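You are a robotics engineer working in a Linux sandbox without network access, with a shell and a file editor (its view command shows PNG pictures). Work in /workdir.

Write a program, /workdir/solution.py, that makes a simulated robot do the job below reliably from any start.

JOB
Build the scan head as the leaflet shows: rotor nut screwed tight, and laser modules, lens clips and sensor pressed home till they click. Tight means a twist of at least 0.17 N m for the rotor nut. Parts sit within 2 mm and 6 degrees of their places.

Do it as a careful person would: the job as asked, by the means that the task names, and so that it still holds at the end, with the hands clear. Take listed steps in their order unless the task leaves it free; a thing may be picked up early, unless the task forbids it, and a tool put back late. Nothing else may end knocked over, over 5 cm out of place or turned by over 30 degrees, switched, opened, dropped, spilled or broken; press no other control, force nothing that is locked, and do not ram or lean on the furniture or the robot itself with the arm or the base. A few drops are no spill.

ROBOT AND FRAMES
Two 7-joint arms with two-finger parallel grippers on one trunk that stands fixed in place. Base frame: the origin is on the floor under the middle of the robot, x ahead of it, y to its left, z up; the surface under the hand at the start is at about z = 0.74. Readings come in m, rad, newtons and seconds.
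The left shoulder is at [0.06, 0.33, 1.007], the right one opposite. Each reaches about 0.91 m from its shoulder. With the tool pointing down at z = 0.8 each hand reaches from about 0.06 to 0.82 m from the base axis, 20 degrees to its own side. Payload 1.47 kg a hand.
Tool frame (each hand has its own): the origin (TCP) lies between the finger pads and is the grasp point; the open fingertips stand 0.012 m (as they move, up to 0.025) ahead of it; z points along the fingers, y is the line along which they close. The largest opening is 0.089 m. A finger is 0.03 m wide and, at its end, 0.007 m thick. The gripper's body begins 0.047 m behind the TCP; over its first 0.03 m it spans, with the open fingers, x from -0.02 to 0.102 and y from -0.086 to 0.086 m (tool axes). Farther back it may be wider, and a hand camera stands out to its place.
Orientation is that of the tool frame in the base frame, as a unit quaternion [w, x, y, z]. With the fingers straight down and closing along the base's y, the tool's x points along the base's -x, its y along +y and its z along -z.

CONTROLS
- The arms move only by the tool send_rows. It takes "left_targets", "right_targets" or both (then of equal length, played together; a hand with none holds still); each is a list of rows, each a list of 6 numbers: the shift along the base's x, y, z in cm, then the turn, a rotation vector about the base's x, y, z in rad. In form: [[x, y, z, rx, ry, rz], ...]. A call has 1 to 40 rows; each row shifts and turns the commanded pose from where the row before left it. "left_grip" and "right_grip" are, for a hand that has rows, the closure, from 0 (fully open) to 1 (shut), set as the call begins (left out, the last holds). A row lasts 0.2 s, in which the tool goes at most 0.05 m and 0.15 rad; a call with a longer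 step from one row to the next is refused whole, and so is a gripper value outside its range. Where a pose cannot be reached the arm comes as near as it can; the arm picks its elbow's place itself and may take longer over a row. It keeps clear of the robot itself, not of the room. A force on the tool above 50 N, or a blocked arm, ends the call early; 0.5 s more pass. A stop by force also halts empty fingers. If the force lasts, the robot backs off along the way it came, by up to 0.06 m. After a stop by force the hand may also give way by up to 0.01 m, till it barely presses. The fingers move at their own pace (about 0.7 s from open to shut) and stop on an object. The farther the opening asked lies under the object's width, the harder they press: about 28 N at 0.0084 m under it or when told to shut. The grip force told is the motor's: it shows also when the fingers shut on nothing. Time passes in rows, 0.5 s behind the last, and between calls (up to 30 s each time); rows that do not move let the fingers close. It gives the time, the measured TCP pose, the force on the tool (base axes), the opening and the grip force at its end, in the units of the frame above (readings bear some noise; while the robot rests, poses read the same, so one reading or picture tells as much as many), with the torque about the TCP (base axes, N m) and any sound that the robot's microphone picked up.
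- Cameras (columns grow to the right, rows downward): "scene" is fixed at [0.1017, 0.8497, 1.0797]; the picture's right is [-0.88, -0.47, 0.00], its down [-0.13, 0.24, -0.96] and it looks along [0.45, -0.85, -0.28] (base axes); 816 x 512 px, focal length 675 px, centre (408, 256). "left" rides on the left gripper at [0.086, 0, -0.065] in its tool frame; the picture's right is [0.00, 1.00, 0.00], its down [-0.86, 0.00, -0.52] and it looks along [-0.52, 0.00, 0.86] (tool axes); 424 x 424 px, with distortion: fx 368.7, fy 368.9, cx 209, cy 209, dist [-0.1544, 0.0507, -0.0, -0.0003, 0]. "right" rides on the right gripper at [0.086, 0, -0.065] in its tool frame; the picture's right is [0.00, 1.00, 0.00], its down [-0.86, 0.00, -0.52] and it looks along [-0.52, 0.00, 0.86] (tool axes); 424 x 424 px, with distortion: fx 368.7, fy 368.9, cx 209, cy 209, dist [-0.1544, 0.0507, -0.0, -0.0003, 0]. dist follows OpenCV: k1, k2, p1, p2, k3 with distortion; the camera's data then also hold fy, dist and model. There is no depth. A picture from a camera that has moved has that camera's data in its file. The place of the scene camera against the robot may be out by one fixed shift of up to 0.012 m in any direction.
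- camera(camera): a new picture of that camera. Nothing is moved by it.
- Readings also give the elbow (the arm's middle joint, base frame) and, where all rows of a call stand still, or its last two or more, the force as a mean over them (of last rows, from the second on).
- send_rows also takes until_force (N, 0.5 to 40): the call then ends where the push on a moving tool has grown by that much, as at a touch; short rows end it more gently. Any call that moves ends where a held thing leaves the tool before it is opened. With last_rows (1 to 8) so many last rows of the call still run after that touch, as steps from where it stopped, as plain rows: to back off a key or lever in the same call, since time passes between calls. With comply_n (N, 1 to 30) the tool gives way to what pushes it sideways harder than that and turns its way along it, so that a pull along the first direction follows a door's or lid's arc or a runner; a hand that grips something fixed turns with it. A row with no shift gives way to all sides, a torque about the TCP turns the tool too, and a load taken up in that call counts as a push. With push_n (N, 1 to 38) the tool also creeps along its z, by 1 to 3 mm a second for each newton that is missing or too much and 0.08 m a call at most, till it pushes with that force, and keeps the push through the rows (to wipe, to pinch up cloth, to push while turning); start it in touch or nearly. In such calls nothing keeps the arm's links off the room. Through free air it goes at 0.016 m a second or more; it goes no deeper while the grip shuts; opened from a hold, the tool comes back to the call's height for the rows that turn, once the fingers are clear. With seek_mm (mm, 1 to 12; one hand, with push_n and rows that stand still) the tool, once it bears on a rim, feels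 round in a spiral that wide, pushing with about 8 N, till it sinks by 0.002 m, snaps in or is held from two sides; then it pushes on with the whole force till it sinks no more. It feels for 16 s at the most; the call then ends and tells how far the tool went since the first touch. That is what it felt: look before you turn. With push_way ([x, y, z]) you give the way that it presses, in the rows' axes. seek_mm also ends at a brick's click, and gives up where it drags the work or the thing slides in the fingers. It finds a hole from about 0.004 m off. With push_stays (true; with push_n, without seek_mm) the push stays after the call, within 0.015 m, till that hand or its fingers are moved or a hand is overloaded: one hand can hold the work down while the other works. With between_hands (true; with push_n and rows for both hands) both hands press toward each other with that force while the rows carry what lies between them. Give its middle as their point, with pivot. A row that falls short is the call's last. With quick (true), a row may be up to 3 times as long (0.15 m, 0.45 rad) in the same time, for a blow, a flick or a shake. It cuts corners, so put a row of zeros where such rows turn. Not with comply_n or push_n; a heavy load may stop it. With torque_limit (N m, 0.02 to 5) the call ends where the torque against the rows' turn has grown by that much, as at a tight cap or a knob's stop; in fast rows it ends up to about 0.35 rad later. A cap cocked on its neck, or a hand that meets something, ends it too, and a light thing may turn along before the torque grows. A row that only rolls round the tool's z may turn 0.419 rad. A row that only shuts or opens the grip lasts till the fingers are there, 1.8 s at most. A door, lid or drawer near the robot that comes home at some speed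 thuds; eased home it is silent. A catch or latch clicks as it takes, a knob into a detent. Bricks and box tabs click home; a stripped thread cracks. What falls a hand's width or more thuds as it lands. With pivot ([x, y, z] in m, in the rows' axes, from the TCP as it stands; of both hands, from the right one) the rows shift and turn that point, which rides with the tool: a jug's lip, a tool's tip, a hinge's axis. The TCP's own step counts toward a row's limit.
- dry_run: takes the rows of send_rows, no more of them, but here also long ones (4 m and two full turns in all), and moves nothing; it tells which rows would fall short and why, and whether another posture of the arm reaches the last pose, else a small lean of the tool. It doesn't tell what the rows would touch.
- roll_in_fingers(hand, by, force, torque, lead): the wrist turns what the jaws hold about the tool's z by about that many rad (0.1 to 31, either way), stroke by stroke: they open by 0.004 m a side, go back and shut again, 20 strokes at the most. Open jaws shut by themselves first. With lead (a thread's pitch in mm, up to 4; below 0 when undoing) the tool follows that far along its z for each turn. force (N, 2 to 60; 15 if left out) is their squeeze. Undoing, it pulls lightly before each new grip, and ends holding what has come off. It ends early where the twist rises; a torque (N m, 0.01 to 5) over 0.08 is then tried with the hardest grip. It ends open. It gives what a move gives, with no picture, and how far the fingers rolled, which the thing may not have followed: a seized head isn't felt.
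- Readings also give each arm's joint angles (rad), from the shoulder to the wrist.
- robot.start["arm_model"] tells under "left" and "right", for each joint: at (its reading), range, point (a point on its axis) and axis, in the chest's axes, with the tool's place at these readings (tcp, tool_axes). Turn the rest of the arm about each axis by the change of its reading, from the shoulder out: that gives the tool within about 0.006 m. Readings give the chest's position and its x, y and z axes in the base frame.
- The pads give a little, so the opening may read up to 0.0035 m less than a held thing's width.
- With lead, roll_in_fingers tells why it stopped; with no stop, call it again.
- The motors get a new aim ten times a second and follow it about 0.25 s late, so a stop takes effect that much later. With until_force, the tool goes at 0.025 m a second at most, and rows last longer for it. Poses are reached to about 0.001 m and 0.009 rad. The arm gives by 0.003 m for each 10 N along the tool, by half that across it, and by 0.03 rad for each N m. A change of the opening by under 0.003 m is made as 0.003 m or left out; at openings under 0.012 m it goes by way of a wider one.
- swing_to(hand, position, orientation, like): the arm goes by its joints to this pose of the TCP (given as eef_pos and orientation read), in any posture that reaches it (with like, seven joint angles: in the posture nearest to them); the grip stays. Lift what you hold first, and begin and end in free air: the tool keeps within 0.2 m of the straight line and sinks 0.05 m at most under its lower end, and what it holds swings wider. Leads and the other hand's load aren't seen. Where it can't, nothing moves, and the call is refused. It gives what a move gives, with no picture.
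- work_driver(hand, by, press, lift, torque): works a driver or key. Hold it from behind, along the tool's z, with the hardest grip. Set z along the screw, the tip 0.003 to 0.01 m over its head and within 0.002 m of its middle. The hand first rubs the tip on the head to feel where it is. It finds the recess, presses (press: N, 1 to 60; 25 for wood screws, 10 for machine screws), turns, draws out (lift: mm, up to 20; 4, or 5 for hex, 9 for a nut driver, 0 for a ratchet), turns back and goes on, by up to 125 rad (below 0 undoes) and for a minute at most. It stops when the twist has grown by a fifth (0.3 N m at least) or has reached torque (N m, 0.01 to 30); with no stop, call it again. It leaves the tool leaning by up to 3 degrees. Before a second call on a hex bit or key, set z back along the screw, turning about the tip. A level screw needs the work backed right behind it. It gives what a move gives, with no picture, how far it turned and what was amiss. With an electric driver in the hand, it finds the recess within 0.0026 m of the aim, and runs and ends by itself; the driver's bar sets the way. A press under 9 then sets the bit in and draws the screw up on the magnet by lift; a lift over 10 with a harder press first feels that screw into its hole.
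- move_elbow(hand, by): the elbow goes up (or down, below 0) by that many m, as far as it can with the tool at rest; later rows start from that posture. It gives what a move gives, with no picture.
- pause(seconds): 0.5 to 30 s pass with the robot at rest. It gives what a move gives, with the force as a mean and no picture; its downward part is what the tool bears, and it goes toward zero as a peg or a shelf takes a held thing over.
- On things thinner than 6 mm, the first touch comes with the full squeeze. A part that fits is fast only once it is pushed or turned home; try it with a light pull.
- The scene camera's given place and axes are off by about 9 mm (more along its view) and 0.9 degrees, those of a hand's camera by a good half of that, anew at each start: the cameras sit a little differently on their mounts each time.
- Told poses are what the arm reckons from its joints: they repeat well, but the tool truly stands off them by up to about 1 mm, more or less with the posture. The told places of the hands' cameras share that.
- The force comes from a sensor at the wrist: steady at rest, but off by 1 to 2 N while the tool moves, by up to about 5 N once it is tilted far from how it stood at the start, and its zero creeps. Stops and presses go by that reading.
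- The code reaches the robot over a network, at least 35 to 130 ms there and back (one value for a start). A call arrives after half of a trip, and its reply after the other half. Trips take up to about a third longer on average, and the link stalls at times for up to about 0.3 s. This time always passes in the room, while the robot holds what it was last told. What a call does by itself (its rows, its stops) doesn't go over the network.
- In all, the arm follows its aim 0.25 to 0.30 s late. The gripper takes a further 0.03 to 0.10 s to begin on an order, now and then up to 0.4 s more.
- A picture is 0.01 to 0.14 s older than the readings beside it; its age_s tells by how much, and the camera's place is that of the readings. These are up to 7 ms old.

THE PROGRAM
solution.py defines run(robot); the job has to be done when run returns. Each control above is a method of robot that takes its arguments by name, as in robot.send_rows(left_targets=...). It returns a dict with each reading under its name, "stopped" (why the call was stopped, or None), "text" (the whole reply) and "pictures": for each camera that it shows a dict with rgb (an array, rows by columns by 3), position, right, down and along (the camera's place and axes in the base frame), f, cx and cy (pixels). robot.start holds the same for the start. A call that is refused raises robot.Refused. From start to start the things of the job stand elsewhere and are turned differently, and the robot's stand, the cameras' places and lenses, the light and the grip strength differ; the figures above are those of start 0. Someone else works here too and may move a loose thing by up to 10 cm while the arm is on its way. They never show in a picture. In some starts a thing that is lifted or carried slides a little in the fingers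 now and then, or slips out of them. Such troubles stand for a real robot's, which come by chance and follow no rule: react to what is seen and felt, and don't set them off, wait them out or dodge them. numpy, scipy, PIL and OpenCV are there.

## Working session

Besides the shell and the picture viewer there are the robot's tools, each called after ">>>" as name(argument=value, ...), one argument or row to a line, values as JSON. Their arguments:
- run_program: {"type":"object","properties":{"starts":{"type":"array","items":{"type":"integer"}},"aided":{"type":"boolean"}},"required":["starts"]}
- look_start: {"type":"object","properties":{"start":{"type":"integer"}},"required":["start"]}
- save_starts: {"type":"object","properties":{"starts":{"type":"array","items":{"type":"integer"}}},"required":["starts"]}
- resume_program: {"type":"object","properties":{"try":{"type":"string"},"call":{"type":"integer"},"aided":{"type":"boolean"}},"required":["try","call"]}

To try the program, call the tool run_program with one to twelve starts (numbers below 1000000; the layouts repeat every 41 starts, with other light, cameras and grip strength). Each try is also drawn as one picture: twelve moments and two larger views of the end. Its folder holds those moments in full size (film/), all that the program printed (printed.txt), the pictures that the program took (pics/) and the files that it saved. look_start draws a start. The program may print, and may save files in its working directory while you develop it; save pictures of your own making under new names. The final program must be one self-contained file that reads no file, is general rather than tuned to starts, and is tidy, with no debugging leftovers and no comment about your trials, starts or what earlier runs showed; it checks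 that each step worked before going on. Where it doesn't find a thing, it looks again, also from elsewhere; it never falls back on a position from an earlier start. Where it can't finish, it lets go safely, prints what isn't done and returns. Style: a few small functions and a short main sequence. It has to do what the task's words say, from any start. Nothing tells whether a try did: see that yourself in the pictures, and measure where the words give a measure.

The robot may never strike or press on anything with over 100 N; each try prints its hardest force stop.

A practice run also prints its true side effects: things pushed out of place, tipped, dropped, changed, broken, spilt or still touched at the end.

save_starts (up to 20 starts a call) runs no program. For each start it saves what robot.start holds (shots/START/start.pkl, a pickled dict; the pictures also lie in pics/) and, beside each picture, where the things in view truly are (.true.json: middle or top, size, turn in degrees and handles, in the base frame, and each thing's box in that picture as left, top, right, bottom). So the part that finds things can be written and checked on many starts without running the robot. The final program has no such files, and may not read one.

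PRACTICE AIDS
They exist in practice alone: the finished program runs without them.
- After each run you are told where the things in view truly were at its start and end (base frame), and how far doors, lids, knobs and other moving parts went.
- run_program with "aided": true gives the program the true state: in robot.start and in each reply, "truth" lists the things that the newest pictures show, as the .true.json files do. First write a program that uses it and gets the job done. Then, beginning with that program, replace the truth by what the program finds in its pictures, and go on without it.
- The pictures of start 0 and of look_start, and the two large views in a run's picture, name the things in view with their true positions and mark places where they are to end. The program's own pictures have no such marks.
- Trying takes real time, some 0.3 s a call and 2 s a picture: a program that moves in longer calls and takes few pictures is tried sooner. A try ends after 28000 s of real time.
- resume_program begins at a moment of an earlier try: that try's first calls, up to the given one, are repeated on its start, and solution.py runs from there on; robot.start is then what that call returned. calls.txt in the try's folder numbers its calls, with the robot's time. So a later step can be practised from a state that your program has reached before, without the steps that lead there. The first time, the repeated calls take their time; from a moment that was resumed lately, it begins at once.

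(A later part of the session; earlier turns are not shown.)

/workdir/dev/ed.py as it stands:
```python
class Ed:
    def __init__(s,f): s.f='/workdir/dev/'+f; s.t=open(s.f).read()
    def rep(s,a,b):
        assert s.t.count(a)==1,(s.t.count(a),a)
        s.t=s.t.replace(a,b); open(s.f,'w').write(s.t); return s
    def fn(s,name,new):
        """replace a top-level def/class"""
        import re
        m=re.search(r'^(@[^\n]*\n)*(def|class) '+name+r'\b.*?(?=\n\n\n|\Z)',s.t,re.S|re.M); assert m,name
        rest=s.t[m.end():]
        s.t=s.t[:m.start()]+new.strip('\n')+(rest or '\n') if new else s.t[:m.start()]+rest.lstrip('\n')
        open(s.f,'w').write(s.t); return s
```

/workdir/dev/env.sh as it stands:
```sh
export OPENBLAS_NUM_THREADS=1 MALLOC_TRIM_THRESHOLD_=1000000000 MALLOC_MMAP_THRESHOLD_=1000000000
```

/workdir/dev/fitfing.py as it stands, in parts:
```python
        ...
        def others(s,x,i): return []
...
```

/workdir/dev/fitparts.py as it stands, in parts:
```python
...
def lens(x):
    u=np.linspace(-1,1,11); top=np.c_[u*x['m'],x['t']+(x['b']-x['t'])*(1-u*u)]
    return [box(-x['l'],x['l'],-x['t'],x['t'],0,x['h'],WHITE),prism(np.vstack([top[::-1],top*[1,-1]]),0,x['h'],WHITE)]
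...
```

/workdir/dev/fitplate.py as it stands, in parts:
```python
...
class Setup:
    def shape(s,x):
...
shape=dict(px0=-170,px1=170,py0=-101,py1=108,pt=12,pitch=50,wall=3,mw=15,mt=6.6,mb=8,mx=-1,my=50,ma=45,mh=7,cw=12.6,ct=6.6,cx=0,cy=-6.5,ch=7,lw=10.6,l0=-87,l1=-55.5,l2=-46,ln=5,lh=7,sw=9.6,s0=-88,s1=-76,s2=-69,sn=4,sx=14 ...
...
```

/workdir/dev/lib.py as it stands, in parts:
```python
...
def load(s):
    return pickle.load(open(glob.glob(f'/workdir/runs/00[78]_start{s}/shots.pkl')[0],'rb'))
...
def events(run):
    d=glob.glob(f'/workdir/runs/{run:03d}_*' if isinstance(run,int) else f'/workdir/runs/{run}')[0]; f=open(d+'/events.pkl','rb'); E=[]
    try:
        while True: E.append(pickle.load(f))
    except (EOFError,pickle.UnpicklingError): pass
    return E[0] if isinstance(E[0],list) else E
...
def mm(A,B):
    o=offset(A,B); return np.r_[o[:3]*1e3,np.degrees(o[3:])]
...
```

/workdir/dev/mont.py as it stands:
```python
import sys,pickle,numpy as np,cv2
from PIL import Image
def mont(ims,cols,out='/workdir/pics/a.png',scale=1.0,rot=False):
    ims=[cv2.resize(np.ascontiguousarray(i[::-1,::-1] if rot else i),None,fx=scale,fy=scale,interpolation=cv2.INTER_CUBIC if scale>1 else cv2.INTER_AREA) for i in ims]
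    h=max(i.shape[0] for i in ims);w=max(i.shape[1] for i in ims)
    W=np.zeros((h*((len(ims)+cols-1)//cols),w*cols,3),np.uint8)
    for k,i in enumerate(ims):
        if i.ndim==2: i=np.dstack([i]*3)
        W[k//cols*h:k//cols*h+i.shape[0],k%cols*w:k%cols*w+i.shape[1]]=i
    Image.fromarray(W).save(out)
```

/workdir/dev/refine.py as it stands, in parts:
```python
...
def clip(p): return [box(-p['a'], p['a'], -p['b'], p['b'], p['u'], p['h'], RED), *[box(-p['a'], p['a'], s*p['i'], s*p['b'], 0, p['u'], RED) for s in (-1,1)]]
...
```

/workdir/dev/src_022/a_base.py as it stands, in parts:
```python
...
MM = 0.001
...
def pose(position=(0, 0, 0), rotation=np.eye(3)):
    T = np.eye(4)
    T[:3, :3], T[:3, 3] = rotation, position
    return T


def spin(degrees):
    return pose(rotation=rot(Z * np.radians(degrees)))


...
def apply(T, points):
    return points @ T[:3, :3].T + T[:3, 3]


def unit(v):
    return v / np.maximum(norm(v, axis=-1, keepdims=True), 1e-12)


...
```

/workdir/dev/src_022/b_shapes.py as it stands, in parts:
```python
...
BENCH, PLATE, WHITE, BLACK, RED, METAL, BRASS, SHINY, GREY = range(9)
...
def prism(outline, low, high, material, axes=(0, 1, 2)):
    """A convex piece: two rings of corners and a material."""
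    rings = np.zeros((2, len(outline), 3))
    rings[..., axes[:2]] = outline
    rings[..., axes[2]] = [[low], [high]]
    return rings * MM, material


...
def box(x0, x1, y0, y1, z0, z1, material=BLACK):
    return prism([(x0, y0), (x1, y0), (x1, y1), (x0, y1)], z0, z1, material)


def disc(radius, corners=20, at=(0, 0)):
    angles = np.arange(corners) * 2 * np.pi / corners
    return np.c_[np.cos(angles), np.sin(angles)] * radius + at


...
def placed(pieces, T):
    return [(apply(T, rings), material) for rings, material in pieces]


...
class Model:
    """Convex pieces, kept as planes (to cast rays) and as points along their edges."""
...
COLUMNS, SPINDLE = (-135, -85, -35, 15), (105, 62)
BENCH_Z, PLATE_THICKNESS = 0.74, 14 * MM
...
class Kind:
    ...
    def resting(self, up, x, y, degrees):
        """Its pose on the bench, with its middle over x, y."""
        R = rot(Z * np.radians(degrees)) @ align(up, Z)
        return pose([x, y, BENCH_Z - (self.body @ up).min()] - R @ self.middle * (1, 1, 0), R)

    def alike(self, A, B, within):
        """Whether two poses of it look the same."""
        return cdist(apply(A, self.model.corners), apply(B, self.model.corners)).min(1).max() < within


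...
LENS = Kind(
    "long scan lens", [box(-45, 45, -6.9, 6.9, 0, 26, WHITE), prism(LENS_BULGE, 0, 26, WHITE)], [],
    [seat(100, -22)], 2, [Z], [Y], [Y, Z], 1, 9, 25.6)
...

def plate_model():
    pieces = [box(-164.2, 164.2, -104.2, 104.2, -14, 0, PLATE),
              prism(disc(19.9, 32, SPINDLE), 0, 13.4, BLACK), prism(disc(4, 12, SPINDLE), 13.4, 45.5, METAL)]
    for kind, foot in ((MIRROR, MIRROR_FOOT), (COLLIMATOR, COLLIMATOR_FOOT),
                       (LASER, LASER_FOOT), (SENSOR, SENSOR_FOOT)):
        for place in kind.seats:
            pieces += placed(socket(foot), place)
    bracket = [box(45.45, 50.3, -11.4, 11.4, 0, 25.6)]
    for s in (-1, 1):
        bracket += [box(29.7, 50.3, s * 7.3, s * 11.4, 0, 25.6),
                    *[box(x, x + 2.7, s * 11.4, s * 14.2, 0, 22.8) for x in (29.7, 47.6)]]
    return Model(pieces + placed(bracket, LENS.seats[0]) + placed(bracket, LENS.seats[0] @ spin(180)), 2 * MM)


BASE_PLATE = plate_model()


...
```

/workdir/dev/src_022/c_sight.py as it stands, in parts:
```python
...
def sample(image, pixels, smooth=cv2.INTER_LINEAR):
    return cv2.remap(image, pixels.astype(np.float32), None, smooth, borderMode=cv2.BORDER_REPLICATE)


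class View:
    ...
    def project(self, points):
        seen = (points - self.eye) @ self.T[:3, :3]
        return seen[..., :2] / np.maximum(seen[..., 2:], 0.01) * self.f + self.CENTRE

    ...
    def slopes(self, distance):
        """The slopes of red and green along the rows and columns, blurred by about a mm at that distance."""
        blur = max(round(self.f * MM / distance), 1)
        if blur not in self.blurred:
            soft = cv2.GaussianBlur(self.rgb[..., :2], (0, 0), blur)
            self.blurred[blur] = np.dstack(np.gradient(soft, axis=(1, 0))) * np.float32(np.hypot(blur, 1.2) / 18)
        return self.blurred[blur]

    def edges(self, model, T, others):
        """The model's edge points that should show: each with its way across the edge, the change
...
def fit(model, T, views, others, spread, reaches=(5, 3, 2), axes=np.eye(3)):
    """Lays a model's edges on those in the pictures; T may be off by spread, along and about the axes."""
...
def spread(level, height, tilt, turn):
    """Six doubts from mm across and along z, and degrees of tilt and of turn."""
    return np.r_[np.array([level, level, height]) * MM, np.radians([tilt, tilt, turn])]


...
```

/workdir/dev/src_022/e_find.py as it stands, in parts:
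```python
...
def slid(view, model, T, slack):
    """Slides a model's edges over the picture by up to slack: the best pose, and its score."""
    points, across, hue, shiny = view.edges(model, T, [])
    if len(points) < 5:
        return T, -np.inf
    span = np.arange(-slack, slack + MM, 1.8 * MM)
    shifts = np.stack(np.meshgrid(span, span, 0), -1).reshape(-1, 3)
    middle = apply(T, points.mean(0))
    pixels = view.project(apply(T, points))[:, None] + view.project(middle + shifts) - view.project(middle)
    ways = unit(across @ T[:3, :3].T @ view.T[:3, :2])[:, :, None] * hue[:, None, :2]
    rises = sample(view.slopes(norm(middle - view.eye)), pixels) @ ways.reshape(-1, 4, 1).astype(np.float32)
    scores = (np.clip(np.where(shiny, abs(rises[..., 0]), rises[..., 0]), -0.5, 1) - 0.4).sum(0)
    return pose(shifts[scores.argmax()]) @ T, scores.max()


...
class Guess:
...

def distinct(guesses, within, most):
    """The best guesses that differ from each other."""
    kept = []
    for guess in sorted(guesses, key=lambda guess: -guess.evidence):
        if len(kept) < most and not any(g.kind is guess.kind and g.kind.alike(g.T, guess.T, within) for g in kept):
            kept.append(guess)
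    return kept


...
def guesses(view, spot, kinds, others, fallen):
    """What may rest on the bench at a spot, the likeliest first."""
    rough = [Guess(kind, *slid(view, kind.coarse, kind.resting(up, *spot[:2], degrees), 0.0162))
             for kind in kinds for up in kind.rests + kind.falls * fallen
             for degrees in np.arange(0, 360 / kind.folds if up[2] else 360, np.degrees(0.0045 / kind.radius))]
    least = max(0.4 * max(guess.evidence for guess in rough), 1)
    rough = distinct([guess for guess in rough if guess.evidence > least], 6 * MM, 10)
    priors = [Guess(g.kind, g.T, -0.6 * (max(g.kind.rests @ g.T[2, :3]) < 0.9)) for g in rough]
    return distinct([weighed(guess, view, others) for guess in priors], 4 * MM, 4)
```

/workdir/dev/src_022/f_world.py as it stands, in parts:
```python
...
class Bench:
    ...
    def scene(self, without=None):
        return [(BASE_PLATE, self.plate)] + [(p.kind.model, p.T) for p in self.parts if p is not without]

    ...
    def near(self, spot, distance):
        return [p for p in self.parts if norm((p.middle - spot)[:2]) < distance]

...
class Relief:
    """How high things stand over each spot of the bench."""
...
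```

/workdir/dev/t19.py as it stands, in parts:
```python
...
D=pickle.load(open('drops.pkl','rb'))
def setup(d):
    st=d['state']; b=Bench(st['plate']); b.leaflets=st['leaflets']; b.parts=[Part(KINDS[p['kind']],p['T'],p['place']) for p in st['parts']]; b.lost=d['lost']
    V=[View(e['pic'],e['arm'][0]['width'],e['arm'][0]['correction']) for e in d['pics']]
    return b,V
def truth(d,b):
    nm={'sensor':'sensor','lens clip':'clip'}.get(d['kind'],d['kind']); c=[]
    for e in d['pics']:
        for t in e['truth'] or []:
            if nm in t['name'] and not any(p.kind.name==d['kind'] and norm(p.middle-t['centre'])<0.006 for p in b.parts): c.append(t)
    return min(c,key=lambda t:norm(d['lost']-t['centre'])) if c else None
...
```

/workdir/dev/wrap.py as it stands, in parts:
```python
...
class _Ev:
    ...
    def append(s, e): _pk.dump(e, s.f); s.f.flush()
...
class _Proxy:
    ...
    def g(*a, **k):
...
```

```bash
cd /workdir/dev; . ./env.sh; cat > t21.py <<'E'
from lib import *
for run in sorted(glob.glob('/workdir/runs/02[012]_*')):
    E=events(run.split('/')[-1])
    for e in E:
        if e['call']=='fit' and e['caller']=='put_in':
            k=KIND[e['model']]; d=mm(e['T'],e['T0'])
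            tr=next(x for x in E if x['call']=='camera' and x['n']==e['pic'])['truth'] or []
            c=apply(e['T0'],k.middle); t=[t for t in tr if norm(c-t['centre'])<0.006]
            if norm(d[3:5])>2 or d[2]>1.9 or (t and t[0]['tilt']>0): print(run[-11:],e['n'],k.name,round(e['share'],2),d,t and (t[0]['tilt'],t[0]['centre'][2],t[0]['foot_top_z']))
E
python t21.py; grep -v weighed ../runs/022_start14/log.txt | grep -B8 "fit\[put_in" | grep -A8 'SLIDE laser' | cut -c1-230
```

```text
/020_start1 366 laser module 0.8 [-0.02  0.07  0.27 -1.17 -0.07 -0.53] (2, 0.769, [0.754, 0.785])
/020_start1 407 laser module 0.81 [ 1.53 -0.    0.78 -0.54 -4.91 -0.02] (0, 0.769, [0.754, 0.784])
/020_start2 244 collimator lens 0.91 [-2.1  -0.09  2.   -0.28  1.57  0.1 ] (0, 0.77, [0.754, 0.786])
/020_start2 358 laser module 0.86 [ 0.14  0.25  1.3   0.43  1.39 -0.64] (2, 0.77, [0.754, 0.785])
/020_start2 398 laser module 0.87 [ 0.27  0.14  0.57 -2.21 -0.73  0.63] (2, 0.769, [0.754, 0.785])
/021_start4 221 laser module 0.91 [ 0.48 -0.17  1.03 -1.58  0.62  0.5 ] (2, 0.769, [0.754, 0.785])
/021_start5 155 collimator lens 0.96 [ 0.23  0.05  0.55 -0.38  2.43 -0.12] (0, 0.77, [0.754, 0.786])
/021_start5 188 collimator lens 0.93 [ 0.03 -0.3   1.03  0.3   2.15 -0.35] (0, 0.77, [0.754, 0.786])
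/021_start5 206 collimator lens 0.91 [ 0.25  0.08  1.42 -0.29  2.16  0.27] (0, 0.77, [0.754, 0.786])
/021_start5 352 laser module 0.93 [ 0.22 -0.1   0.84 -0.96 -1.83 -0.07] (2, 0.77, [0.754, 0.786])
/021_start6 178 collimator lens 0.89 [ 0.16  0.02  0.65 -0.21  2.    0.15] (0, 0.77, [0.754, 0.786])
/021_start6 344 laser module 0.92 [ 0.25 -0.19  0.34 -0.5   0.02 -0.32] (1, 0.769, [0.754, 0.784])
/021_start7 259 laser module 0.79 [ 0.3   0.04  0.83  0.7   0.66 -0.65] (1, 0.769, [0.754, 0.785])
/021_start7 304 laser module 0.88 [ 0.2  -0.06  0.74 -0.3  -0.83  0.27] (1, 0.769, [0.754, 0.785])
/021_start7 381 laser module 0.87 [ 0.1   0.02  0.69 -1.7  -0.39 -0.13] (2, 0.769, [0.754, 0.785])
/021_start7 438 rotor nut 0.44 [-1.18 -1.67  2.5   1.84 -1.55 -0.02] (0, 0.796, [0.788, 0.804])
/021_start8 202 collimator lens 0.99 [ 0.15 -0.16  0.73  0.12  2.05  0.75] (0, 0.77, [0.754, 0.786])
/021_start8 470 laser module 0.91 [ 0.12  0.02  0.39 -0.15  0.51 -0.22] (1, 0.769, [0.754, 0.784])
022_start10 248 laser module 0.91 [ 0.54 -0.25  0.76 -0.09  1.31  0.52] (1, 0.769, [0.754, 0.785])
022_start13 127 collimator lens 0.89 [-0.12  0.04  1.04 -0.17  2.24 -0.04] (0, 0.77, [0.754, 0.786])
022_start13 290 laser module 0.9 [-0.03  0.04  0.49 -2.03  0.57  0.13] (3, 0.77, [0.754, 0.785])
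022_start14 184 collimator lens 1.0 [ 0.09  0.18  1.06 -0.07  2.08  0.28] (0, 0.77, [0.754, 0.786])
022_start14 266 laser module 0.9 [ 0.31 -0.1   0.4   1.34  0.97 -0.06] (2, 0.769, [0.754, 0.785])
/022_start9 278 laser module 0.91 [ 0.2   0.16  1.22 -0.38 -1.47 -0.09] (2, 0.77, [0.754, 0.785])
   SLIDE laser module tool frame [-1.09  0.05 -0.83] tilt 0
   #262 send l 7 {'until_force': 4} t=562 p=[532.   64.9 799.3] F=[ 0.6 -0.1 -0.5] M=[-0.03 -0.07  0.01] w=20.1 STOP the force on the tool changed by as much as was asked 
   #263 send l 1 {'push_n': 18, 'seek_mm': 3} t=572 p=[532.8  64.3 793.9] F=[0.  0.2 0.5] M=[-0.09 -0.12  0.06] w=20.1 STOP it sank and bears again, or is held from two sides the left tool went since the first touch: [0.001, -0.00
   #264 send l 1 {'left_grip': 0.66} t=573 p=[532.8  64.3 793.9] F=[-0.1  0.2 -0.1] M=[ 0.   -0.03  0.02] w=30.0  
   fit[put_in] pic#266 share=0.90/186 moved=[ 0.31 -0.1   0.4   1.34  0.97 -0.06] truth-prior=[ 0.64 -0.46  0.48] tilt=2 yaw=-90.0
--
   #279 send r 1 {'right_grip': 1.0} t=602 p=[ 695.9 -349.5  764.8] F=[-0.3 -0.7  0.3] M=[ 0.12 -0.03  0.  ] w=50.1  
  > put_in ['right'] n=279 real=594 cpu=190
   #283 send r 1 {'until_force': 8} t=612 p=[ 661.6 -174.1  832.3] F=[-0.1 -0.7 -0.5] M=[ 0.1  -0.01  0.01] w=50.1  
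```

```bash
cd /workdir/dev; . ./env.sh; cat > t21.py <<'E'
from lib import *
import re
for run in sorted(glob.glob('/workdir/runs/02[012]_*')):
    E=events(run.split('/')[-1])
    for i,e in enumerate(E):
        if e['call']=='fit' and e['caller']=='put_in' and KIND[e['model']].clicks:
            k=KIND[e['model']]
            tr=next(x for x in E if x['call']=='camera' and x['n']==e['pic'])['truth'] or []
            c=apply(e['T0'],k.middle); t=[t for t in tr if norm(c-t['centre'])<0.006]
            M=[x for x in E[i-8:i] if x['call']=='send_rows']; j=[n for n,x in enumerate(M) if 'push_n' in x['args']][0]; s=M[j]['side']
            a,b=M[j-1]['reply'],M[j]['reply']
            print(run[-7:],k.name[:5],t and t[0]['tilt'],(np.array(b[s+'_eef_pos'])-a[s+'_eef_pos'])*1e3,round(b['clock']-a['clock']),b[s+'_wrist_torque'],b.get('heard'),(b['stopped'] or '').split(': ')[-1][:40])
E
python t21.py
```

```text
_start1 laser 0 [ 0.5  0.  -5.8] 4 [-0.06, -0.18, 0.0] snap it sank and bears again, or is held from
_start1 laser 2 [-0.3  1.4 -6. ] 14 [-0.12, -0.24, 0.06] snap it sank and bears again, or is held from
_start1 laser 0 [ 0.1  0.4 -6.4] 6 [0.02, -0.22, 0.03] snap it sank and bears again, or is held from
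_start1 laser 0 [ 0.3  0.5 -6. ] 6 [-0.04, -0.17, 0.02] snap it sank and bears again, or is held from
_start1 lens  [] [  0.4  -1.3 -10.9] 3 [-0.11, -0.2, -0.13] snap it sank and bears again, or is held from
_start1 lens  [] [-0.8 -1.  -1.6] 8 [-0.11, 0.05, 0.02] snap it sank and bears again, or is held from
_start1 senso [] [-1.3 -0.6 -1.2] 8 [-0.1, 0.2, -0.01] snap it sank and bears again, or is held from
_start2 laser 0 [ 0.3  0.1 -6.3] 6 [0.0, -0.01, -0.01] snap it sank and bears again, or is held from
_start2 laser 2 [ 1.3 -0.2 -5. ] 11 [-0.05, -0.02, -0.01] snap it sank and bears again, or is held from
_start2 laser 2 [-0.2  1.3 -5.6] 9 [0.07, 0.11, 0.09] snap it sank and bears again, or is held from
_start2 laser 0 [-0.1  0.  -5.8] 6 [-0.07, -0.02, 0.06] snap it sank and bears again, or is held from
_start3 laser 0 [ 0.  0. -6.] 4 [0.06, -0.07, -0.03] snap it sank and bears again, or is held from
_start4 laser 2 [ 1.4  1.3 -5.8] 10 [-0.01, -0.02, 0.05] snap it sank and bears again, or is held from
_start5 laser 0 [ 0.3 -0.2 -5.9] 5 [0.04, 0.08, 0.01] snap it sank and bears again, or is held from
_start5 laser 0 [-0.1  0.2 -6.4] 5 [0.02, 0.05, 0.01] snap it sank and bears again, or is held from
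_start5 laser 0 [ 0.4  0.  -5.9] 5 [0.04, 0.01, 0.02] snap it sank and bears again, or is held from
_start5 laser 2 [-0.8  0.8 -5.1] 11 [0.11, 0.0, 0.05] snap it sank and bears again, or is held from
_start6 laser 0 [ 0.3  0.3 -5.7] 5 [0.07, -0.03, 0.0] snap it sank and bears again, or is held from
_start6 laser 0 [ 0.3  0.3 -5.8] 5 [-0.02, -0.05, 0.02] snap it sank and bears again, or is held from
_start6 laser 1 [ 0.1  0.4 -5.5] 6 [-0.02, -0.12, -0.01] snap it sank and bears again, or is held from
_start6 laser 0 [-0.3  0.  -7.2] 6 [-0.05, 0.01, -0.05] snap it sank and bears again, or is held from
_start6 lens  [] [  0.4  -1.8 -11. ] 7 [0.11, -0.01, -0.05] snap it sank and bears again, or is held from
_start6 lens  [] [ -0.3  -1.3 -10.8] 6 [0.29, 0.16, -0.06] snap it sank and bears again, or is held from
_start6 senso [] [ 1.1  0.  -4.5] 10 [0.14, 0.16, -0.02] None it sank and bears again, or is held from
_start7 laser 1 [ 0.5 -0.2 -5.4] 10 [0.01, 0.03, 0.02] snap it sank and bears again, or is held from
_start7 laser 1 [-0.9  0.8 -5.3] 12 [0.05, 0.28, 0.02] snap it sank and bears again, or is held from
_start7 laser 0 [ 0.2  0.4 -6.4] 6 [-0.01, 0.19, -0.03] snap it sank and bears again, or is held from
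_start7 laser 2 [-0.1  1.3 -7.2] 9 [0.05, 0.26, 0.02] snap it sank and bears again, or is held from
_start7 lens  [] [ -0.3  -1.2 -12.9] 6 [0.05, -0.09, -0.04] snap it sank and bears again, or is held from
_start7 lens  [] [ -1.3  -0.9 -13. ] 8 [0.02, 0.04, 0.08] snap it sank and bears again, or is held from
_start7 senso [] [-1.6  0.8 -4.7] 9 [0.13, -0.02, -0.02] None it sank and bears again, or is held from
_start8 laser 0 [ 0.5  0.1 -5.9] 5 [-0.11, 0.08, -0.01] snap it sank and bears again, or is held from
_start8 laser 0 [ 0.2 -0.6 -6.1] 4 [-0.07, 0.05, 0.02] snap it sank and bears again, or is held from
_start8 laser 1 [ 0.8  0.  -8. ] 5 [-0.06, 0.01, 0.05] snap it sank and bears again, or is held from
start10 laser 1 [ 1.2 -0.1 -5.7] 11 [0.14, 0.07, -0.02] snap it sank and bears again, or is held from
start11 laser 0 [ 0.2 -0.1 -6.1] 5 [-0.02, 0.08, -0.01] snap it sank and bears again, or is held from
start12 laser 0 [-0.2 -0.1 -5.9] 13 [0.09, -0.04, 0.04] snap it sank and bears again, or is held from
start13 laser 3 [ 0.7  1.4 -5.9] 11 [0.06, -0.06, 0.0] snap it sank and bears again, or is held from
start14 laser 2 [ 0.8 -0.6 -5.4] 10 [-0.09, -0.12, 0.06] snap it sank and bears again, or is held from
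_start9 laser 2 [-1.1  0.8 -5.8] 9 [0.19, 0.08, -0.01] snap it sank and bears again, or is held from
```

```bash
cd /workdir/dev; . ./env.sh; for s in 020_start1 021_start6 021_start7; do grep -v weighed ../runs/$s/log.txt | tail -12 | grep -A6 'line_up' | cut -c1-420; done; grep -v weighed ../runs/021_start7/log.txt | grep -A3 'SLIDE lens' | cut -c1-420
```

```text
   fit[line_up] pic#739 share=0.95/167 moved=[ 0.35 -0.66  0.88 -0.21 -0.2  -0.21] 
   #740 send r 7 {'until_force': 4} t=1608 p=[ 468.6 -262.7  794.5] F=[-1.1 -0.1  2.7] M=[0.   0.07 0.  ] w=17.9  
   #741 send r 1 {'push_n': 18, 'seek_mm': 3} t=1615 p=[ 467.3 -263.3  793.3] F=[1.8 0.9 0. ] M=[-0.1   0.2  -0.01] w=17.9 STOP it sank and bears again, or is held from two sides the right tool went since the first touch: [-0.0012, -0.0005, -0.0011] | heard: snap
   #742 send r 1 {'right_grip': 0.68} t=1616 p=[ 467.2 -263.3  793.3] F=[-0.2 -0.1  0.7] M=[ 0.02 -0.01  0.  ] w=28.1  
   fit[put_in] pic#744 share=0.94/115 moved=[-0.01  0.1  -0.67 -0.1  -0.65  0.45] 
  state kept at call 744
 END n=746 t=1620.8 real=1107 cpu=436
   fit[line_up] pic#641 share=0.91/193 moved=[-0.15  0.23  0.24  0.12  0.19 -0.05] 
   #642 send r 7 {'until_force': 4} t=1627 p=[ 417.9 -313.   799.7] F=[-0.1 -2.5  1.5] M=[-0.01  0.26  0.02] w=18.0 STOP the force on the tool changed by as much as was asked 
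   #643 send r 1 {'push_n': 18, 'seek_mm': 3} t=1638 p=[ 419.  -313.   795.2] F=[ 0.4 -0.7  2.4] M=[ 0.14  0.16 -0.02] w=18.0 STOP it sank and bears again, or is held from two sides the right tool went since the first touch: [0.0004, 0.0001, -0.0042]
   #644 send r 8 {'push_n': 30} t=1640 p=[ 419.  -313.1  794.1] F=[-12.   -2.7  30.6] M=[ 0.14  0.46 -0.02] w=18.0  heard: snap
   #645 send r 1 {'right_grip': 0.68} t=1642 p=[ 418.6 -313.3  794.1] F=[ 0.7 -0.9  0.1] M=[ 0.15  0.11 -0.02] w=27.9  
   fit[put_in] pic#647 share=0.91/85 moved=[-0.09  0.08 -0.34  0.19 -0.09 -0.57] 
  state kept at call 647
   fit[line_up] pic#630 share=0.83/166 moved=[-1.75 -1.25 -0.06  0.1  -0.08 -0.56] 
   #631 send r 7 {'until_force': 4} t=1466 p=[ 415.7 -312.8  799.6] F=[-0.9 -1.   0.9] M=[ 0.1   0.01 -0.01] w=18.0 STOP the force on the tool changed by as much as was asked 
   #632 send r 1 {'push_n': 18, 'seek_mm': 3} t=1475 p=[ 414.1 -312.   794.9] F=[-0.2 -1.   1.6] M=[ 0.13 -0.02 -0.02] w=18.0 STOP it sank and bears again, or is held from two sides the right tool went since the first touch: [-0.0016, 0.0009, -0.0046]
   #633 send r 8 {'push_n': 30} t=1478 p=[ 414.5 -312.2  793.1] F=[-13.   -2.5  30.2] M=[ 0.1   0.29 -0.02] w=18.0  heard: snap
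   #634 send r 1 {'right_grip': 0.68} t=1479 p=[ 414.5 -312.3  793.1] F=[-0.7 -0.7  0. ] M=[ 0.09 -0.06 -0.01] w=28.1  
   fit[put_in] pic#636 share=0.91/116 moved=[-0.17 -0.05  0.05  0.1  -0.27 -0.45] 
  state kept at call 636
```

```bash
cd /workdir/dev; . ./env.sh; cat > t22.py <<'E'
from t19 import *
for i,d in enumerate(D):
    b,V=setup(d); out=[]
    for v in V:
        f=fit(BASE_PLATE,b.plate,[v],b.scene()[1:],spread(2,1,.3,.3),(5,3,2))
        if len(sys.argv)>1 and f.share>.6: v.T=b.plate@inv(f.T)@v.T
    for p in b.near(b.lost,0.1):
        if p.place is None: continue
        f=fit(p.kind.model,p.T,V,b.scene(p),spread(2,2,6,3),(6,4,3,2,2))
        t=[t for e in d['pics'] for t in e['truth'] or [] if norm(p.middle-t['centre'])<0.006]
        out.append(f"{p.kind.name[:4]} {f.share:.2f} {norm(apply(f.T,p.kind.middle)-p.middle)*1e3:.1f} {norm(mm(f.T,p.T)[3:]):.1f}/{t[0]['tilt'] if t else '?'}")
    if out: print(i,' | '.join(out))
E
python t22.py; echo; python t22.py 1
```

```text
0 coll 0.86 0.4 1.6/0
1 lase 0.95 1.0 1.7/1 | coll 0.45 2.6 3.5/10 | coll 0.90 0.6 0.6/0 | beam 0.93 0.5 1.1/0 | coll 0.78 0.9 0.9/0 | beam 0.87 2.1 6.7/0 | beam 0.92 0.6 2.6/0
3 coll 0.75 0.5 0.2/0 | beam 0.95 0.3 0.6/0
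6 coll 0.89 0.5 0.7/0 | beam 0.89 0.6 1.4/0 | beam 0.57 2.6 1.1/10 | coll 0.81 0.3 0.9/0
7 long 0.79 0.9 0.6/0
8 long 0.98 0.7 0.2/0
9 long 0.97 0.5 1.0/0
10 coll 0.79 0.6 0.5/0 | beam 0.91 1.2 1.2/0
11 lase 0.95 2.2 0.2/0
12 poly 0.91 0.8 0.2/0
15 poly 0.89 1.0 0.3/0
16 beam 0.88 1.3 1.5/0 | coll 0.83 1.9 1.2/0
17 coll 0.81 1.1 1.3/0
24 coll 0.87 0.4 1.5/0 | beam 0.83 1.3 0.6/0 | beam 0.83 1.5 3.9/0
26 beam 0.90 1.6 0.6/0

0 coll 0.86 0.4 1.4/0
1 lase 0.95 1.1 1.5/1 | coll 0.56 2.5 7.6/10 | coll 0.91 0.4 0.4/0 | beam 0.90 0.5 0.5/0 | coll 0.77 0.8 1.8/0 | beam 0.95 0.7 3.3/0 | beam 0.98 0.2 0.6/0
3 coll 0.78 0.4 1.1/0 | beam 0.95 0.3 0.1/0
6 coll 0.94 0.4 0.9/0 | beam 0.91 0.7 0.3/0 | beam 0.59 2.6 0.6/10 | coll 0.85 0.4 0.8/0
7 long 1.00 0.7 0.7/0
8 long 0.99 0.6 0.4/0
9 long 1.00 0.6 0.3/0
10 coll 0.84 0.4 0.6/0 | beam 0.92 0.4 0.4/0
11 lase 0.97 0.4 0.5/0
12 poly 0.91 0.9 0.3/0
15 poly 0.89 0.8 0.3/0
16 beam 0.94 0.6 0.5/0 | coll 0.94 0.1 0.9/0
17 coll 0.90 0.3 1.4/0
24 coll 0.92 0.3 1.0/0 | beam 0.89 0.2 0.3/0 | beam 0.90 0.5 0.7/0
26 beam 0.93 0.4 0.5/0
```

```bash
cd /workdir; ls runs/021_start7; cat runs/021_start7/printed.txt | head; cd dev; . ./env.sh; python - <<'E'
from lib import *
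import collections
C=collections.Counter()
for run in ('021_start7','022_start14'):
    for e in events(run):
        if e['call']=='camera':
            for t in e['truth'] or []: C[t['name']]+=1
print(C)
L=[]
for run in sorted(glob.glob('/workdir/runs/02[012]_*')):
    for e in events(run.split('/')[-1]):
        if e['call']=='fit' and e['caller']=='line_up': L.append([e['share'],*abs(mm(e['T'],e['T0']))])
L=np.array(L); print(len(L),np.sort(L[:,0])[:8],L.max(0))
E
```

```text
calls.txt
events.pkl
film
film.png
log.txt
pics
printed.txt
solution.py
states.pkl
seated [4, 4, 4, 1, 1, 1, 1, 2, 1] real 1290
Counter({'collimator lens': 844, 'beam mirror': 844, 'laser module': 844, 'polygon mirror': 211, 'rotor nut': 211, 'lens clip': 209, 'long scan lens': 129, 'clamp ring': 84})
159 [0.79 0.79 0.8  0.8  0.8  0.82 0.82 0.82] [0.97 1.95 1.7  1.51 0.26 0.26 0.69]
```

```bash
cd /workdir/dev; . ./env.sh; python - <<'E'
from ed import Ed
Ed('src/b_shapes.py').rep('''def plate_model():
    pieces = [box(-164.2, 164.2, -104.2, 104.2, -14, 0, PLATE),
              prism(disc(19.9, 32, SPINDLE), 0, 13.4, BLACK), prism(disc(4, 12, SPINDLE), 13.4, 45.5, METAL)]
''','''def fittings():
    """What stands on the bare plate: the spindle, the sockets and the brackets of the long lens."""
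    pieces = [prism(disc(19.9, 32, SPINDLE), 0, 13.4, BLACK), prism(disc(4, 12, SPINDLE), 13.4, 45.5, METAL)]
''').rep('''    return Model(pieces + placed(bracket, LENS.seats[0]) + placed(bracket, LENS.seats[0] @ spin(180)), 2 * MM)


BASE_PLATE = plate_model()
''','''    return pieces + placed(bracket, LENS.seats[0]) + placed(bracket, LENS.seats[0] @ spin(180))


SLAB = box(-164.2, 164.2, -104.2, 104.2, -14, 0, PLATE)
BARE_PLATE, BASE_PLATE = Model([SLAB], 1), Model([SLAB, *fittings()], 2 * MM)
''').rep('''    def alike(self''','''    def lies(self, x, y, fallen):
        """Its poses on the bench over x, y, a small turn apart; with those after a fall, if asked."""
        return [self.resting(up, x, y, degrees) for up in self.rests + self.falls * fallen
                for degrees in np.arange(0, 360 / self.folds if up[2] else 360, np.degrees(0.0045 / self.radius))]

    def alike(self''')

e=Ed('src/e_find.py')
e.fn('slid','''
def square(reach, step):
    span = step * np.arange(-round(reach / step), round(reach / step) + 1)
    return np.stack(np.meshgrid(span, span, 0), -1)[:, :, 0]


def sliding(view, model, T, shifts, others=(), heed=None):
    """How well a picture bears out a model's edges, for each shift of its pose; heed weights the pixels."""
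    points, across, hue, shiny = view.edges(model, T, others)
    if len(points) < 5:
        return np.zeros(shifts.shape[:-1], np.float32)
    pixels = view.project(apply(T, points)[:, None] + shifts.reshape(-1, 3))
    ways = unit(across @ T[:3, :3].T @ view.T[:3, :2])[:, :, None] * hue[:, None, :2]
    rises = (sample(view.slopes(norm(T[:3, 3] - view.eye)), pixels) @ np.float32(ways.reshape(-1, 4, 1)))[..., 0]
    scores = np.clip(np.where(shiny, abs(rises), rises), -0.5, 1) - 0.4
    return (scores if heed is None else (scores + 0.1) * sample(heed, pixels)).sum(0).reshape(shifts.shape[:-1])
''')
e.rep('''def distinct(''','''def best_shift(kind, T, shifts, scores):
    return Guess(kind, pose(shifts.reshape(-1, 3)[scores.argmax()]) @ T, scores.max())


def distinct(''')
e.rep('''    rough = [Guess(kind, *slid(view, kind.coarse, kind.resting(up, *spot[:2], degrees), 0.0162))
             for kind in kinds for up in kind.rests + kind.falls * fallen
             for degrees in np.arange(0, 360 / kind.folds if up[2] else 360, np.degrees(0.0045 / kind.radius))]
''','''    shifts = square(0.016, 1.8 * MM)
    rough = [best_shift(kind, T, shifts, sliding(view, kind.coarse, T, shifts))
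             for kind in kinds for T in kind.lies(*spot[:2], fallen)]
''')
e.t+='''

def unexplained(view, scene):
    """1 for the pixels away from all edges of the scene, 0 for the others."""
    free = np.float32(view.open)
    for model, T in scene:
        u, v = np.clip(view.project(apply(T, model.points)) + 0.5, 0, view.SIZE - 1).astype(int).T
        free[v, u] = 0
    return cv2.erode(free, np.ones((5, 5), np.uint8))


def fallen_pose(views, kind, spot, scene):
    """The best guess at a part that lies anyhow and on anything near a spot, from pictures of several sides."""
    step = 2.5 * MM
    level = square(0.09, step)
    shifts = level + np.arange(-0.022, 0.027, 0.004)[:, None, None, None] * Z
    prepared, rough = [], []
    for view in views:  # a shift up or down shows as a level one does
        rays = spot + shifts - view.eye
        same = (view.eye - spot + rays * (spot - view.eye)[2] / rays[..., 2:] - level[0, 0]) / step
        prepared.append((view, unexplained(view, scene), same[..., :2].reshape(len(shifts), -1, 2)))
    for T in kind.lies(*spot[:2], True):
        T = pose(spot - apply(T, kind.middle)) @ T
        rough.append(best_shift(kind, T, shifts, sum(
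            sample(sliding(view, kind.coarse, T, level, [(BARE_PLATE, scene[0][1])], heed), same)
            for view, heed, same in prepared)))
    fits = [fit(kind.model, guess.T, views, scene, spread(5, 5, 12, 12), (8, 6, 4, 3, 2, 2, 2))
            for guess in distinct(rough, 6 * MM, 16)]
    return max(fits, key=lambda found: found.evidence)
'''
open(e.f,'w').write(e.t)
E
cat > t20.py <<'E'
from t19 import *
R={}
for i in map(int,sys.argv[1:]):
    d=D[i]; b,V=setup(d); t=truth(d,b); kind=KIND[d['kind']]; t0=time.time()
    for v in V:
        f=fit(BASE_PLATE,b.plate,[v],b.scene()[1:],spread(2,1,.3,.3),(8,5,3,2))
        if f.share>.6: v.T=b.plate@inv(f.T)@v.T
    f=fallen_pose(V,kind,np.r_[b.lost[:2],0.768],b.scene()); R[i]=f.T
    print(i,d['kind'][:6],f'{time.time()-t0:.0f}s ev={f.evidence:.1f} share={f.share:.2f}',t and (apply(f.T,kind.middle)-t['centre'])*1e3,round(np.degrees(np.arccos(f.T[2,2]))),t and t['tilt'],'low',round((apply(f.T,kind.body)[:,2].min()-BENCH_Z)*1e3,1),flush=True)
pickle.dump(R,open(f'/tmp/R{sys.argv[1]}.pkl','wb'))
E
(python t20.py 0 1 2 3 4 5 6 7 8 9 10 11 12 13 > /tmp/a.txt 2>&1 & python t20.py 14 15 16 17 18 19 21 22 23 24 25 26 > /tmp/b.txt 2>&1; wait); cat /tmp/a.txt /tmp/b.txt
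```

```text
0 collim 9s ev=8.0 share=0.84 [ 0.56 -0.28 -0.28] 90 90 low 13.6
1 laser  29s ev=10.8 share=0.89 [ 0.   -0.62 -0.49] 87 88 low 13.4
2 polygo 2s ev=16.5 share=0.93 [ 0.21 -0.4   0.07] 16 16 low 14.1
3 long s 14s ev=11.1 share=0.88 [ 0.69 -0.59 -0.63] 11 11 low 13.1
4 sensor 12s ev=5.2 share=0.70 None 89 None low 11.7
5 rotor  3s ev=9.6 share=1.00 [ 0.78 -0.55 -0.5 ] 2 0 low -0.8
6 beam m 20s ev=3.0 share=0.61 [ 13.4    6.22 -13.42] 5 90 low -11.5
7 polygo 2s ev=14.9 share=0.87 [ 0.3  -0.07  0.45] 20 21 low 14.1
8 lens c 11s ev=2.1 share=0.56 None 113 None low 8.1
9 sensor 16s ev=8.5 share=0.88 None 89 None low 13.6
10 collim 15s ev=5.5 share=0.79 [ 0.12 -1.08 -0.59] 180 0 low 20.4
11 laser  38s ev=9.1 share=0.83 [ 0.99 -1.22 -0.58] 89 90 low -0.8
12 clamp  3s ev=5.8 share=0.80 [ 0.36 -1.74 -0.33] 2 0 low -0.6
13 long s 16s ev=12.3 share=0.93 [ 0.03 -1.42 -0.55] 90 90 low 13.5
14 sensor 11s ev=10.3 share=0.97 None 90 None low 13.2
15 rotor  4s ev=-0.0 share=0.00 [-142.68   -3.34    2.  ] 90 90 low 2.3
16 beam m 16s ev=4.0 share=0.68 [ -8.59  -1.68 -12.47] 6 90 low -10.1
17 laser  28s ev=11.6 share=0.93 [-0.49  1.03 -0.69] 90 90 low 20.2
18 polygo 2s ev=15.0 share=0.89 [-0.07 -0.01 -0.53] 1 0 low 13.2
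19 long s 15s ev=9.1 share=0.85 [-0.19  0.89 -0.34] 17 17 low 12.8
21 collim 11s ev=6.5 share=0.76 [ 0.26 -0.93  0.18] 71 109 low 13.6
22 laser  36s ev=11.1 share=0.94 [ 0.61 -0.69 -0.44] 180 180 low 13.5
23 polygo 2s ev=16.9 share=0.95 [ 0.41 -1.68  0.09] 0 0 low 14.0
24 long s 20s ev=12.8 share=1.00 [ 0.55 -0.59 -0.47] 1 0 low 13.3
25 sensor 13s ev=6.3 share=0.80 None 92 None low -4.8
26 beam m 18s ev=2.0 share=0.59 [-175.77  108.62    3.  ] 96 90 low 0.6
```

```bash
cd /workdir/dev; . ./env.sh; cat > t23.py <<'E'
from t19 import *
TONES=np.vstack([TONES,[[(190,80,35),(235,150,70)]]])
SH=Model([(SLAB[0],9)],1)
RR={**pickle.load(open('/tmp/R0.pkl','rb')),**pickle.load(open('/tmp/R14.pkl','rb'))}
def rough(views,kind,spot,b,others,step,base):
    level = square(0.09, step); scene=b.scene()
    shifts = level + np.arange(-0.022, 0.027, 0.004)[:, None, None, None] * Z
    room=Relief([(BARE_PLATE,b.plate)]).room((spot+shifts)[...,None,:],0).reshape(len(shifts),-1)
    prepared, rough = [], []
    for view in views:
        rays = spot + shifts - view.eye
        same = (view.eye - spot + rays * (spot - view.eye)[2] / rays[..., 2:] - level[0, 0]) / step
        prepared.append((view, unexplained(view, scene), same[..., :2].reshape(len(shifts), -1, 2)))
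    for T in kind.lies(*spot[:2], True):
        h=apply(T,kind.middle)[2]-BENCH_Z
        T = pose(spot - apply(T, kind.middle)) @ T
        rough.append(best_shift(kind, T, shifts, np.where(room>h-0.004,sum(sample(sliding(view, kind.coarse, T, level, others, heed), same) for view, heed, same in prepared),-99)))
    return distinct(rough,6*MM,16)
for i in map(int,sys.argv[1:]):
    d=D[i]; b,V=setup(d); t=truth(d,b); kind=KIND[d['kind']]
    for v in V:
        f=fit(BASE_PLATE,b.plate,[v],b.scene()[1:],spread(2,1,.3,.3),(8,5,3,2))
        if f.share>.6: v.T=b.plate@inv(f.T)@v.T
    c=np.array(t['centre']) if t else apply(RR[i],kind.middle)
    for nm,o in (('plate',[(BARE_PLATE,b.plate)]),('shade',[(SH,b.plate)]),('bench',[])):
        G=rough(V,kind,np.r_[b.lost[:2],0.768],b,o,2.5*MM,0); e=np.array([norm(apply(g.T,kind.middle)-c) for g in G])*1e3
        print(i,d['kind'][:6],nm,[(round(g.evidence),round(x)) for g,x in zip(G,e)][:5],'far best',[round(g.evidence) for g,x in zip(G,e) if x>25][:1],flush=True)
E
(python t23.py 6 3 4 9 13 > /tmp/a.txt 2>&1 & python t23.py 16 19 14 24 25 > /tmp/b.txt 2>&1; wait); cat /tmp/a.txt /tmp/b.txt
```

```text
6 beam m plate [(22, 73), (17, 32), (16, 32), (16, 31), (16, 33)] far best [22]
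Traceback (most recent call last):
  File "/workdir/dev/t23.py", line 26, in <module>
    G=rough(V,kind,np.r_[b.lost[:2],0.768],b,o,2.5*MM,0); e=np.array([norm(apply(g.T,kind.middle)-c) for g in G])*1e3
  File "/workdir/dev/t23.py", line 17, in rough
    rough.append(best_shift(kind, T, shifts, np.where(room>h-0.004,sum(sample(sliding(view, kind.coarse, T, level, others, heed), same) for view, heed, same in prepared),-99)))
                                                                   ~~~^^^^^^^^^^^^^^^^^^^^^^^^^^^^^^^^^^^^^^^^^^^^^^^^^^^^^^^^^^^^^^^^^^^^^^^^^^^^^^^^^^^^^^^^^^^^^^^^^^^
  File "/workdir/dev/t23.py", line 17, in <genexpr>
    rough.append(best_shift(kind, T, shifts, np.where(room>h-0.004,sum(sample(sliding(view, kind.coarse, T, level, others, heed), same) for view, heed, same in prepared),-99)))
                                                                              ~~~~~~~^^^^^^^^^^^^^^^^^^^^^^^^^^^^^^^^^^^^^^^^^^^
  File "<string>", line 671, in sliding
  File "<string>", line 402, in edges
  File "<string>", line 320, in cast
IndexError: index 9 is out of bounds for axis 0 with size 9
16 beam m plate [(19, 109), (16, 109), (15, 30), (15, 33), (11, 75)] far best [19]
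Traceback (most recent call last):
  File "/workdir/dev/t23.py", line 26, in <module>
    G=rough(V,kind,np.r_[b.lost[:2],0.768],b,o,2.5*MM,0); e=np.array([norm(apply(g.T,kind.middle)-c) for g in G])*1e3
  File "/workdir/dev/t23.py", line 17, in rough
    rough.append(best_shift(kind, T, shifts, np.where(room>h-0.004,sum(sample(sliding(view, kind.coarse, T, level, others, heed), same) for view, heed, same in prepared),-99)))
                                                                   ~~~^^^^^^^^^^^^^^^^^^^^^^^^^^^^^^^^^^^^^^^^^^^^^^^^^^^^^^^^^^^^^^^^^^^^^^^^^^^^^^^^^^^^^^^^^^^^^^^^^^^
  File "/workdir/dev/t23.py", line 17, in <genexpr>
    rough.append(best_shift(kind, T, shifts, np.where(room>h-0.004,sum(sample(sliding(view, kind.coarse, T, level, others, heed), same) for view, heed, same in prepared),-99)))
                                                                              ~~~~~~~^^^^^^^^^^^^^^^^^^^^^^^^^^^^^^^^^^^^^^^^^^^
  File "<string>", line 671, in sliding
  File "<string>", line 402, in edges
  File "<string>", line 320, in cast
IndexError: index 9 is out of bounds for axis 0 with size 9
```

```bash
cd /workdir/dev; . ./env.sh; sed -i 's/^TONES=np/import lib; lib.TONES=np/' t23.py; (python t23.py 6 3 4 9 13 > /tmp/a.txt 2>&1 & python t23.py 16 19 14 24 25 > /tmp/b.txt 2>&1; wait); cat /tmp/a.txt /tmp/b.txt
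```

```text
6 beam m plate [(22, 73), (17, 32), (16, 32), (16, 31), (16, 33)] far best [22]
6 beam m shade [(36, 3), (24, 2), (16, 8), (13, 28), (13, 25)] far best [13]
6 beam m bench [(30, 3), (22, 2), (17, 9), (15, 6), (15, 22)] far best [10]
3 long s plate [(47, 8), (22, 18), (19, 11), (19, 12), (19, 8)] far best [9]
3 long s shade [(65, 4), (23, 10), (18, 5), (-2, 5), (-6, 4)] far best [-21]
3 long s bench [(72, 2), (35, 4), (16, 4), (11, 8), (9, 4)] far best [-3]
4 sensor plate [(27, 2), (25, 1), (24, 2), (20, 29), (19, 4)] far best [20]
4 sensor shade [(27, 2), (25, 1), (24, 2), (20, 29), (19, 4)] far best [20]
4 sensor bench [(27, 2), (25, 1), (24, 2), (20, 29), (19, 4)] far best [20]
9 sensor plate [(32, 9), (30, 2), (29, 3), (17, 2), (14, 10)] far best [14]
9 sensor shade [(31, 9), (29, 3), (14, 96), (13, 93), (12, 2)] far best [14]
9 sensor bench [(32, 3), (27, 9), (26, 2), (21, 96), (16, 97)] far best [21]
13 long s plate [(70, 4), (12, 23), (12, 43), (9, 28), (5, 33)] far best [12]
13 long s shade [(90, 1), (-4, 23), (-5, 33), (-6, 44), (-13, 122)] far best [-5]
13 long s bench [(78, 1), (19, 119), (12, 122), (2, 124), (1, 28)] far best [19]
16 beam m plate [(19, 109), (16, 109), (15, 30), (15, 33), (11, 75)] far best [19]
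16 beam m shade [(18, 7), (7, 28), (5, 7), (4, 6), (1, 30)] far best [7]
16 beam m bench [(8, 6), (3, 6), (1, 79), (0, 86), (0, 79)] far best [1]
19 long s plate [(10, 7), (7, 11), (4, 80), (4, 14), (3, 31)] far best [4]
19 long s shade [(13, 9), (-2, 14), (-13, 14), (-14, 8), (-14, 13)] far best [-20]
19 long s bench [(22, 2), (10, 10), (-11, 14), (-12, 2), (-12, 102)] far best [-12]
14 sensor plate [(37, 1), (27, 4), (13, 49), (12, 1), (12, 53)] far best [13]
14 sensor shade [(40, 1), (24, 4), (18, 53), (17, 46), (16, 1)] far best [18]
14 sensor bench [(44, 1), (21, 72), (18, 44), (18, 46), (18, 45)] far best [21]
24 long s plate [(113, 1), (52, 7), (49, 3), (49, 13), (45, 8)] far best [24]
24 long s shade [(141, 1), (62, 3), (38, 3), (11, 21), (4, 11)] far best [-13]
24 long s bench [(86, 1), (28, 3), (20, 27), (17, 37), (14, 69)] far best [20]
25 sensor plate [(42, 4), (38, 4), (34, 4), (33, 1), (31, 1)] far best [17]
25 sensor shade [(46, 4), (39, 4), (36, 4), (33, 1), (32, 1)] far best [16]
25 sensor bench [(55, 1), (52, 1), (50, 1), (50, 1), (45, 4)] far best [17]
```

```bash
cd /workdir/dev; . ./env.sh; python - <<'E'
from ed import Ed
Ed('src/b_shapes.py').rep('''SLAB = box(-164.2, 164.2, -104.2, 104.2, -14, 0, PLATE)
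BARE_PLATE, BASE_PLATE = Model([SLAB], 1), Model([SLAB, *fittings()], 2 * MM)
''','''BASE_PLATE = Model([box(-164.2, 164.2, -104.2, 104.2, -14, 0, PLATE), *fittings()], 2 * MM)
''')
Ed('src/e_find.py').rep('shifts, others=(), heed=None','shifts, heed=None').rep('''view.edges(model, T, others)
    if len(points) < 5''','''view.edges(model, T, [])
    if len(points) < 5''').rep('''        rough.append(best_shift(kind, T, shifts, sum(
            sample(sliding(view, kind.coarse, T, level, [(BARE_PLATE, scene[0][1])], heed), same)
            for view, heed, same in prepared)))
''','''        scores = sum(sample(sliding(view, kind.coarse, T, level, heed), same) for view, heed, same in prepared)
        rough.append(best_shift(kind, T, shifts, scores))
''')
E
(python t20.py 0 1 2 3 4 5 6 7 8 9 10 11 12 13 > /tmp/a.txt 2>&1 & python t20.py 14 15 16 17 18 19 21 22 23 24 25 26 > /tmp/b.txt 2>&1; wait); cat /tmp/a.txt /tmp/b.txt
```

```text
0 collim 11s ev=8.0 share=0.84 [ 0.56 -0.28 -0.28] 90 90 low 13.6
1 laser  35s ev=10.8 share=0.89 [ 0.   -0.62 -0.49] 87 88 low 13.4
2 polygo 2s ev=16.5 share=0.93 [ 0.21 -0.4   0.07] 16 16 low 14.1
3 long s 23s ev=11.1 share=0.88 [ 0.68 -0.59 -0.62] 11 11 low 13.2
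4 sensor 12s ev=5.2 share=0.70 None 89 None low 11.7
5 rotor  2s ev=9.6 share=1.00 [ 0.81 -0.55 -0.52] 1 0 low -0.8
6 beam m 19s ev=14.2 share=0.99 [-0.34 -0.47  0.16] 90 90 low 13.8
7 polygo 2s ev=14.9 share=0.87 [ 0.3  -0.07  0.45] 20 21 low 14.1
8 lens c 11s ev=5.9 share=0.78 None 2 None low -0.9
9 sensor 14s ev=8.6 share=0.88 None 89 None low 13.6
10 collim 10s ev=5.5 share=0.79 [ 0.12 -1.08 -0.58] 180 0 low 20.4
11 laser  32s ev=9.2 share=0.83 [ 0.99 -1.23 -0.59] 89 90 low -0.8
12 clamp  3s ev=5.8 share=0.80 [ 0.36 -1.74 -0.33] 2 0 low -0.6
13 long s 20s ev=12.2 share=0.93 [ 0.03 -1.42 -0.55] 90 90 low 13.6
14 sensor 14s ev=9.8 share=0.97 None 89 None low 13.0
15 rotor  3s ev=0.7 share=0.75 [-220.81   -9.87   -6.19] 91 90 low -6.0
16 beam m 20s ev=11.5 share=0.88 [ 6.72  1.66 -0.8 ] 91 90 low 12.7
17 laser  35s ev=11.6 share=0.93 [-0.49  1.03 -0.69] 90 90 low 20.2
18 polygo 2s ev=15.0 share=0.89 [-0.07 -0.01 -0.53] 1 0 low 13.2
19 long s 18s ev=9.2 share=0.86 [-0.18  0.89 -0.33] 17 17 low 12.8
21 collim 12s ev=6.5 share=0.77 [ 0.25 -0.93  0.18] 71 109 low 13.6
22 laser  33s ev=11.1 share=0.94 [ 0.61 -0.69 -0.44] 180 180 low 13.5
23 polygo 2s ev=16.9 share=0.95 [ 0.41 -1.68  0.09] 0 0 low 14.0
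24 long s 19s ev=12.6 share=1.00 [ 0.56 -0.58 -0.48] 1 0 low 13.3
25 sensor 13s ev=6.3 share=0.79 None 92 None low -4.6
26 beam m 19s ev=1.2 share=0.51 [-209.68  -29.97   13.33] 177 90 low 1.6
```

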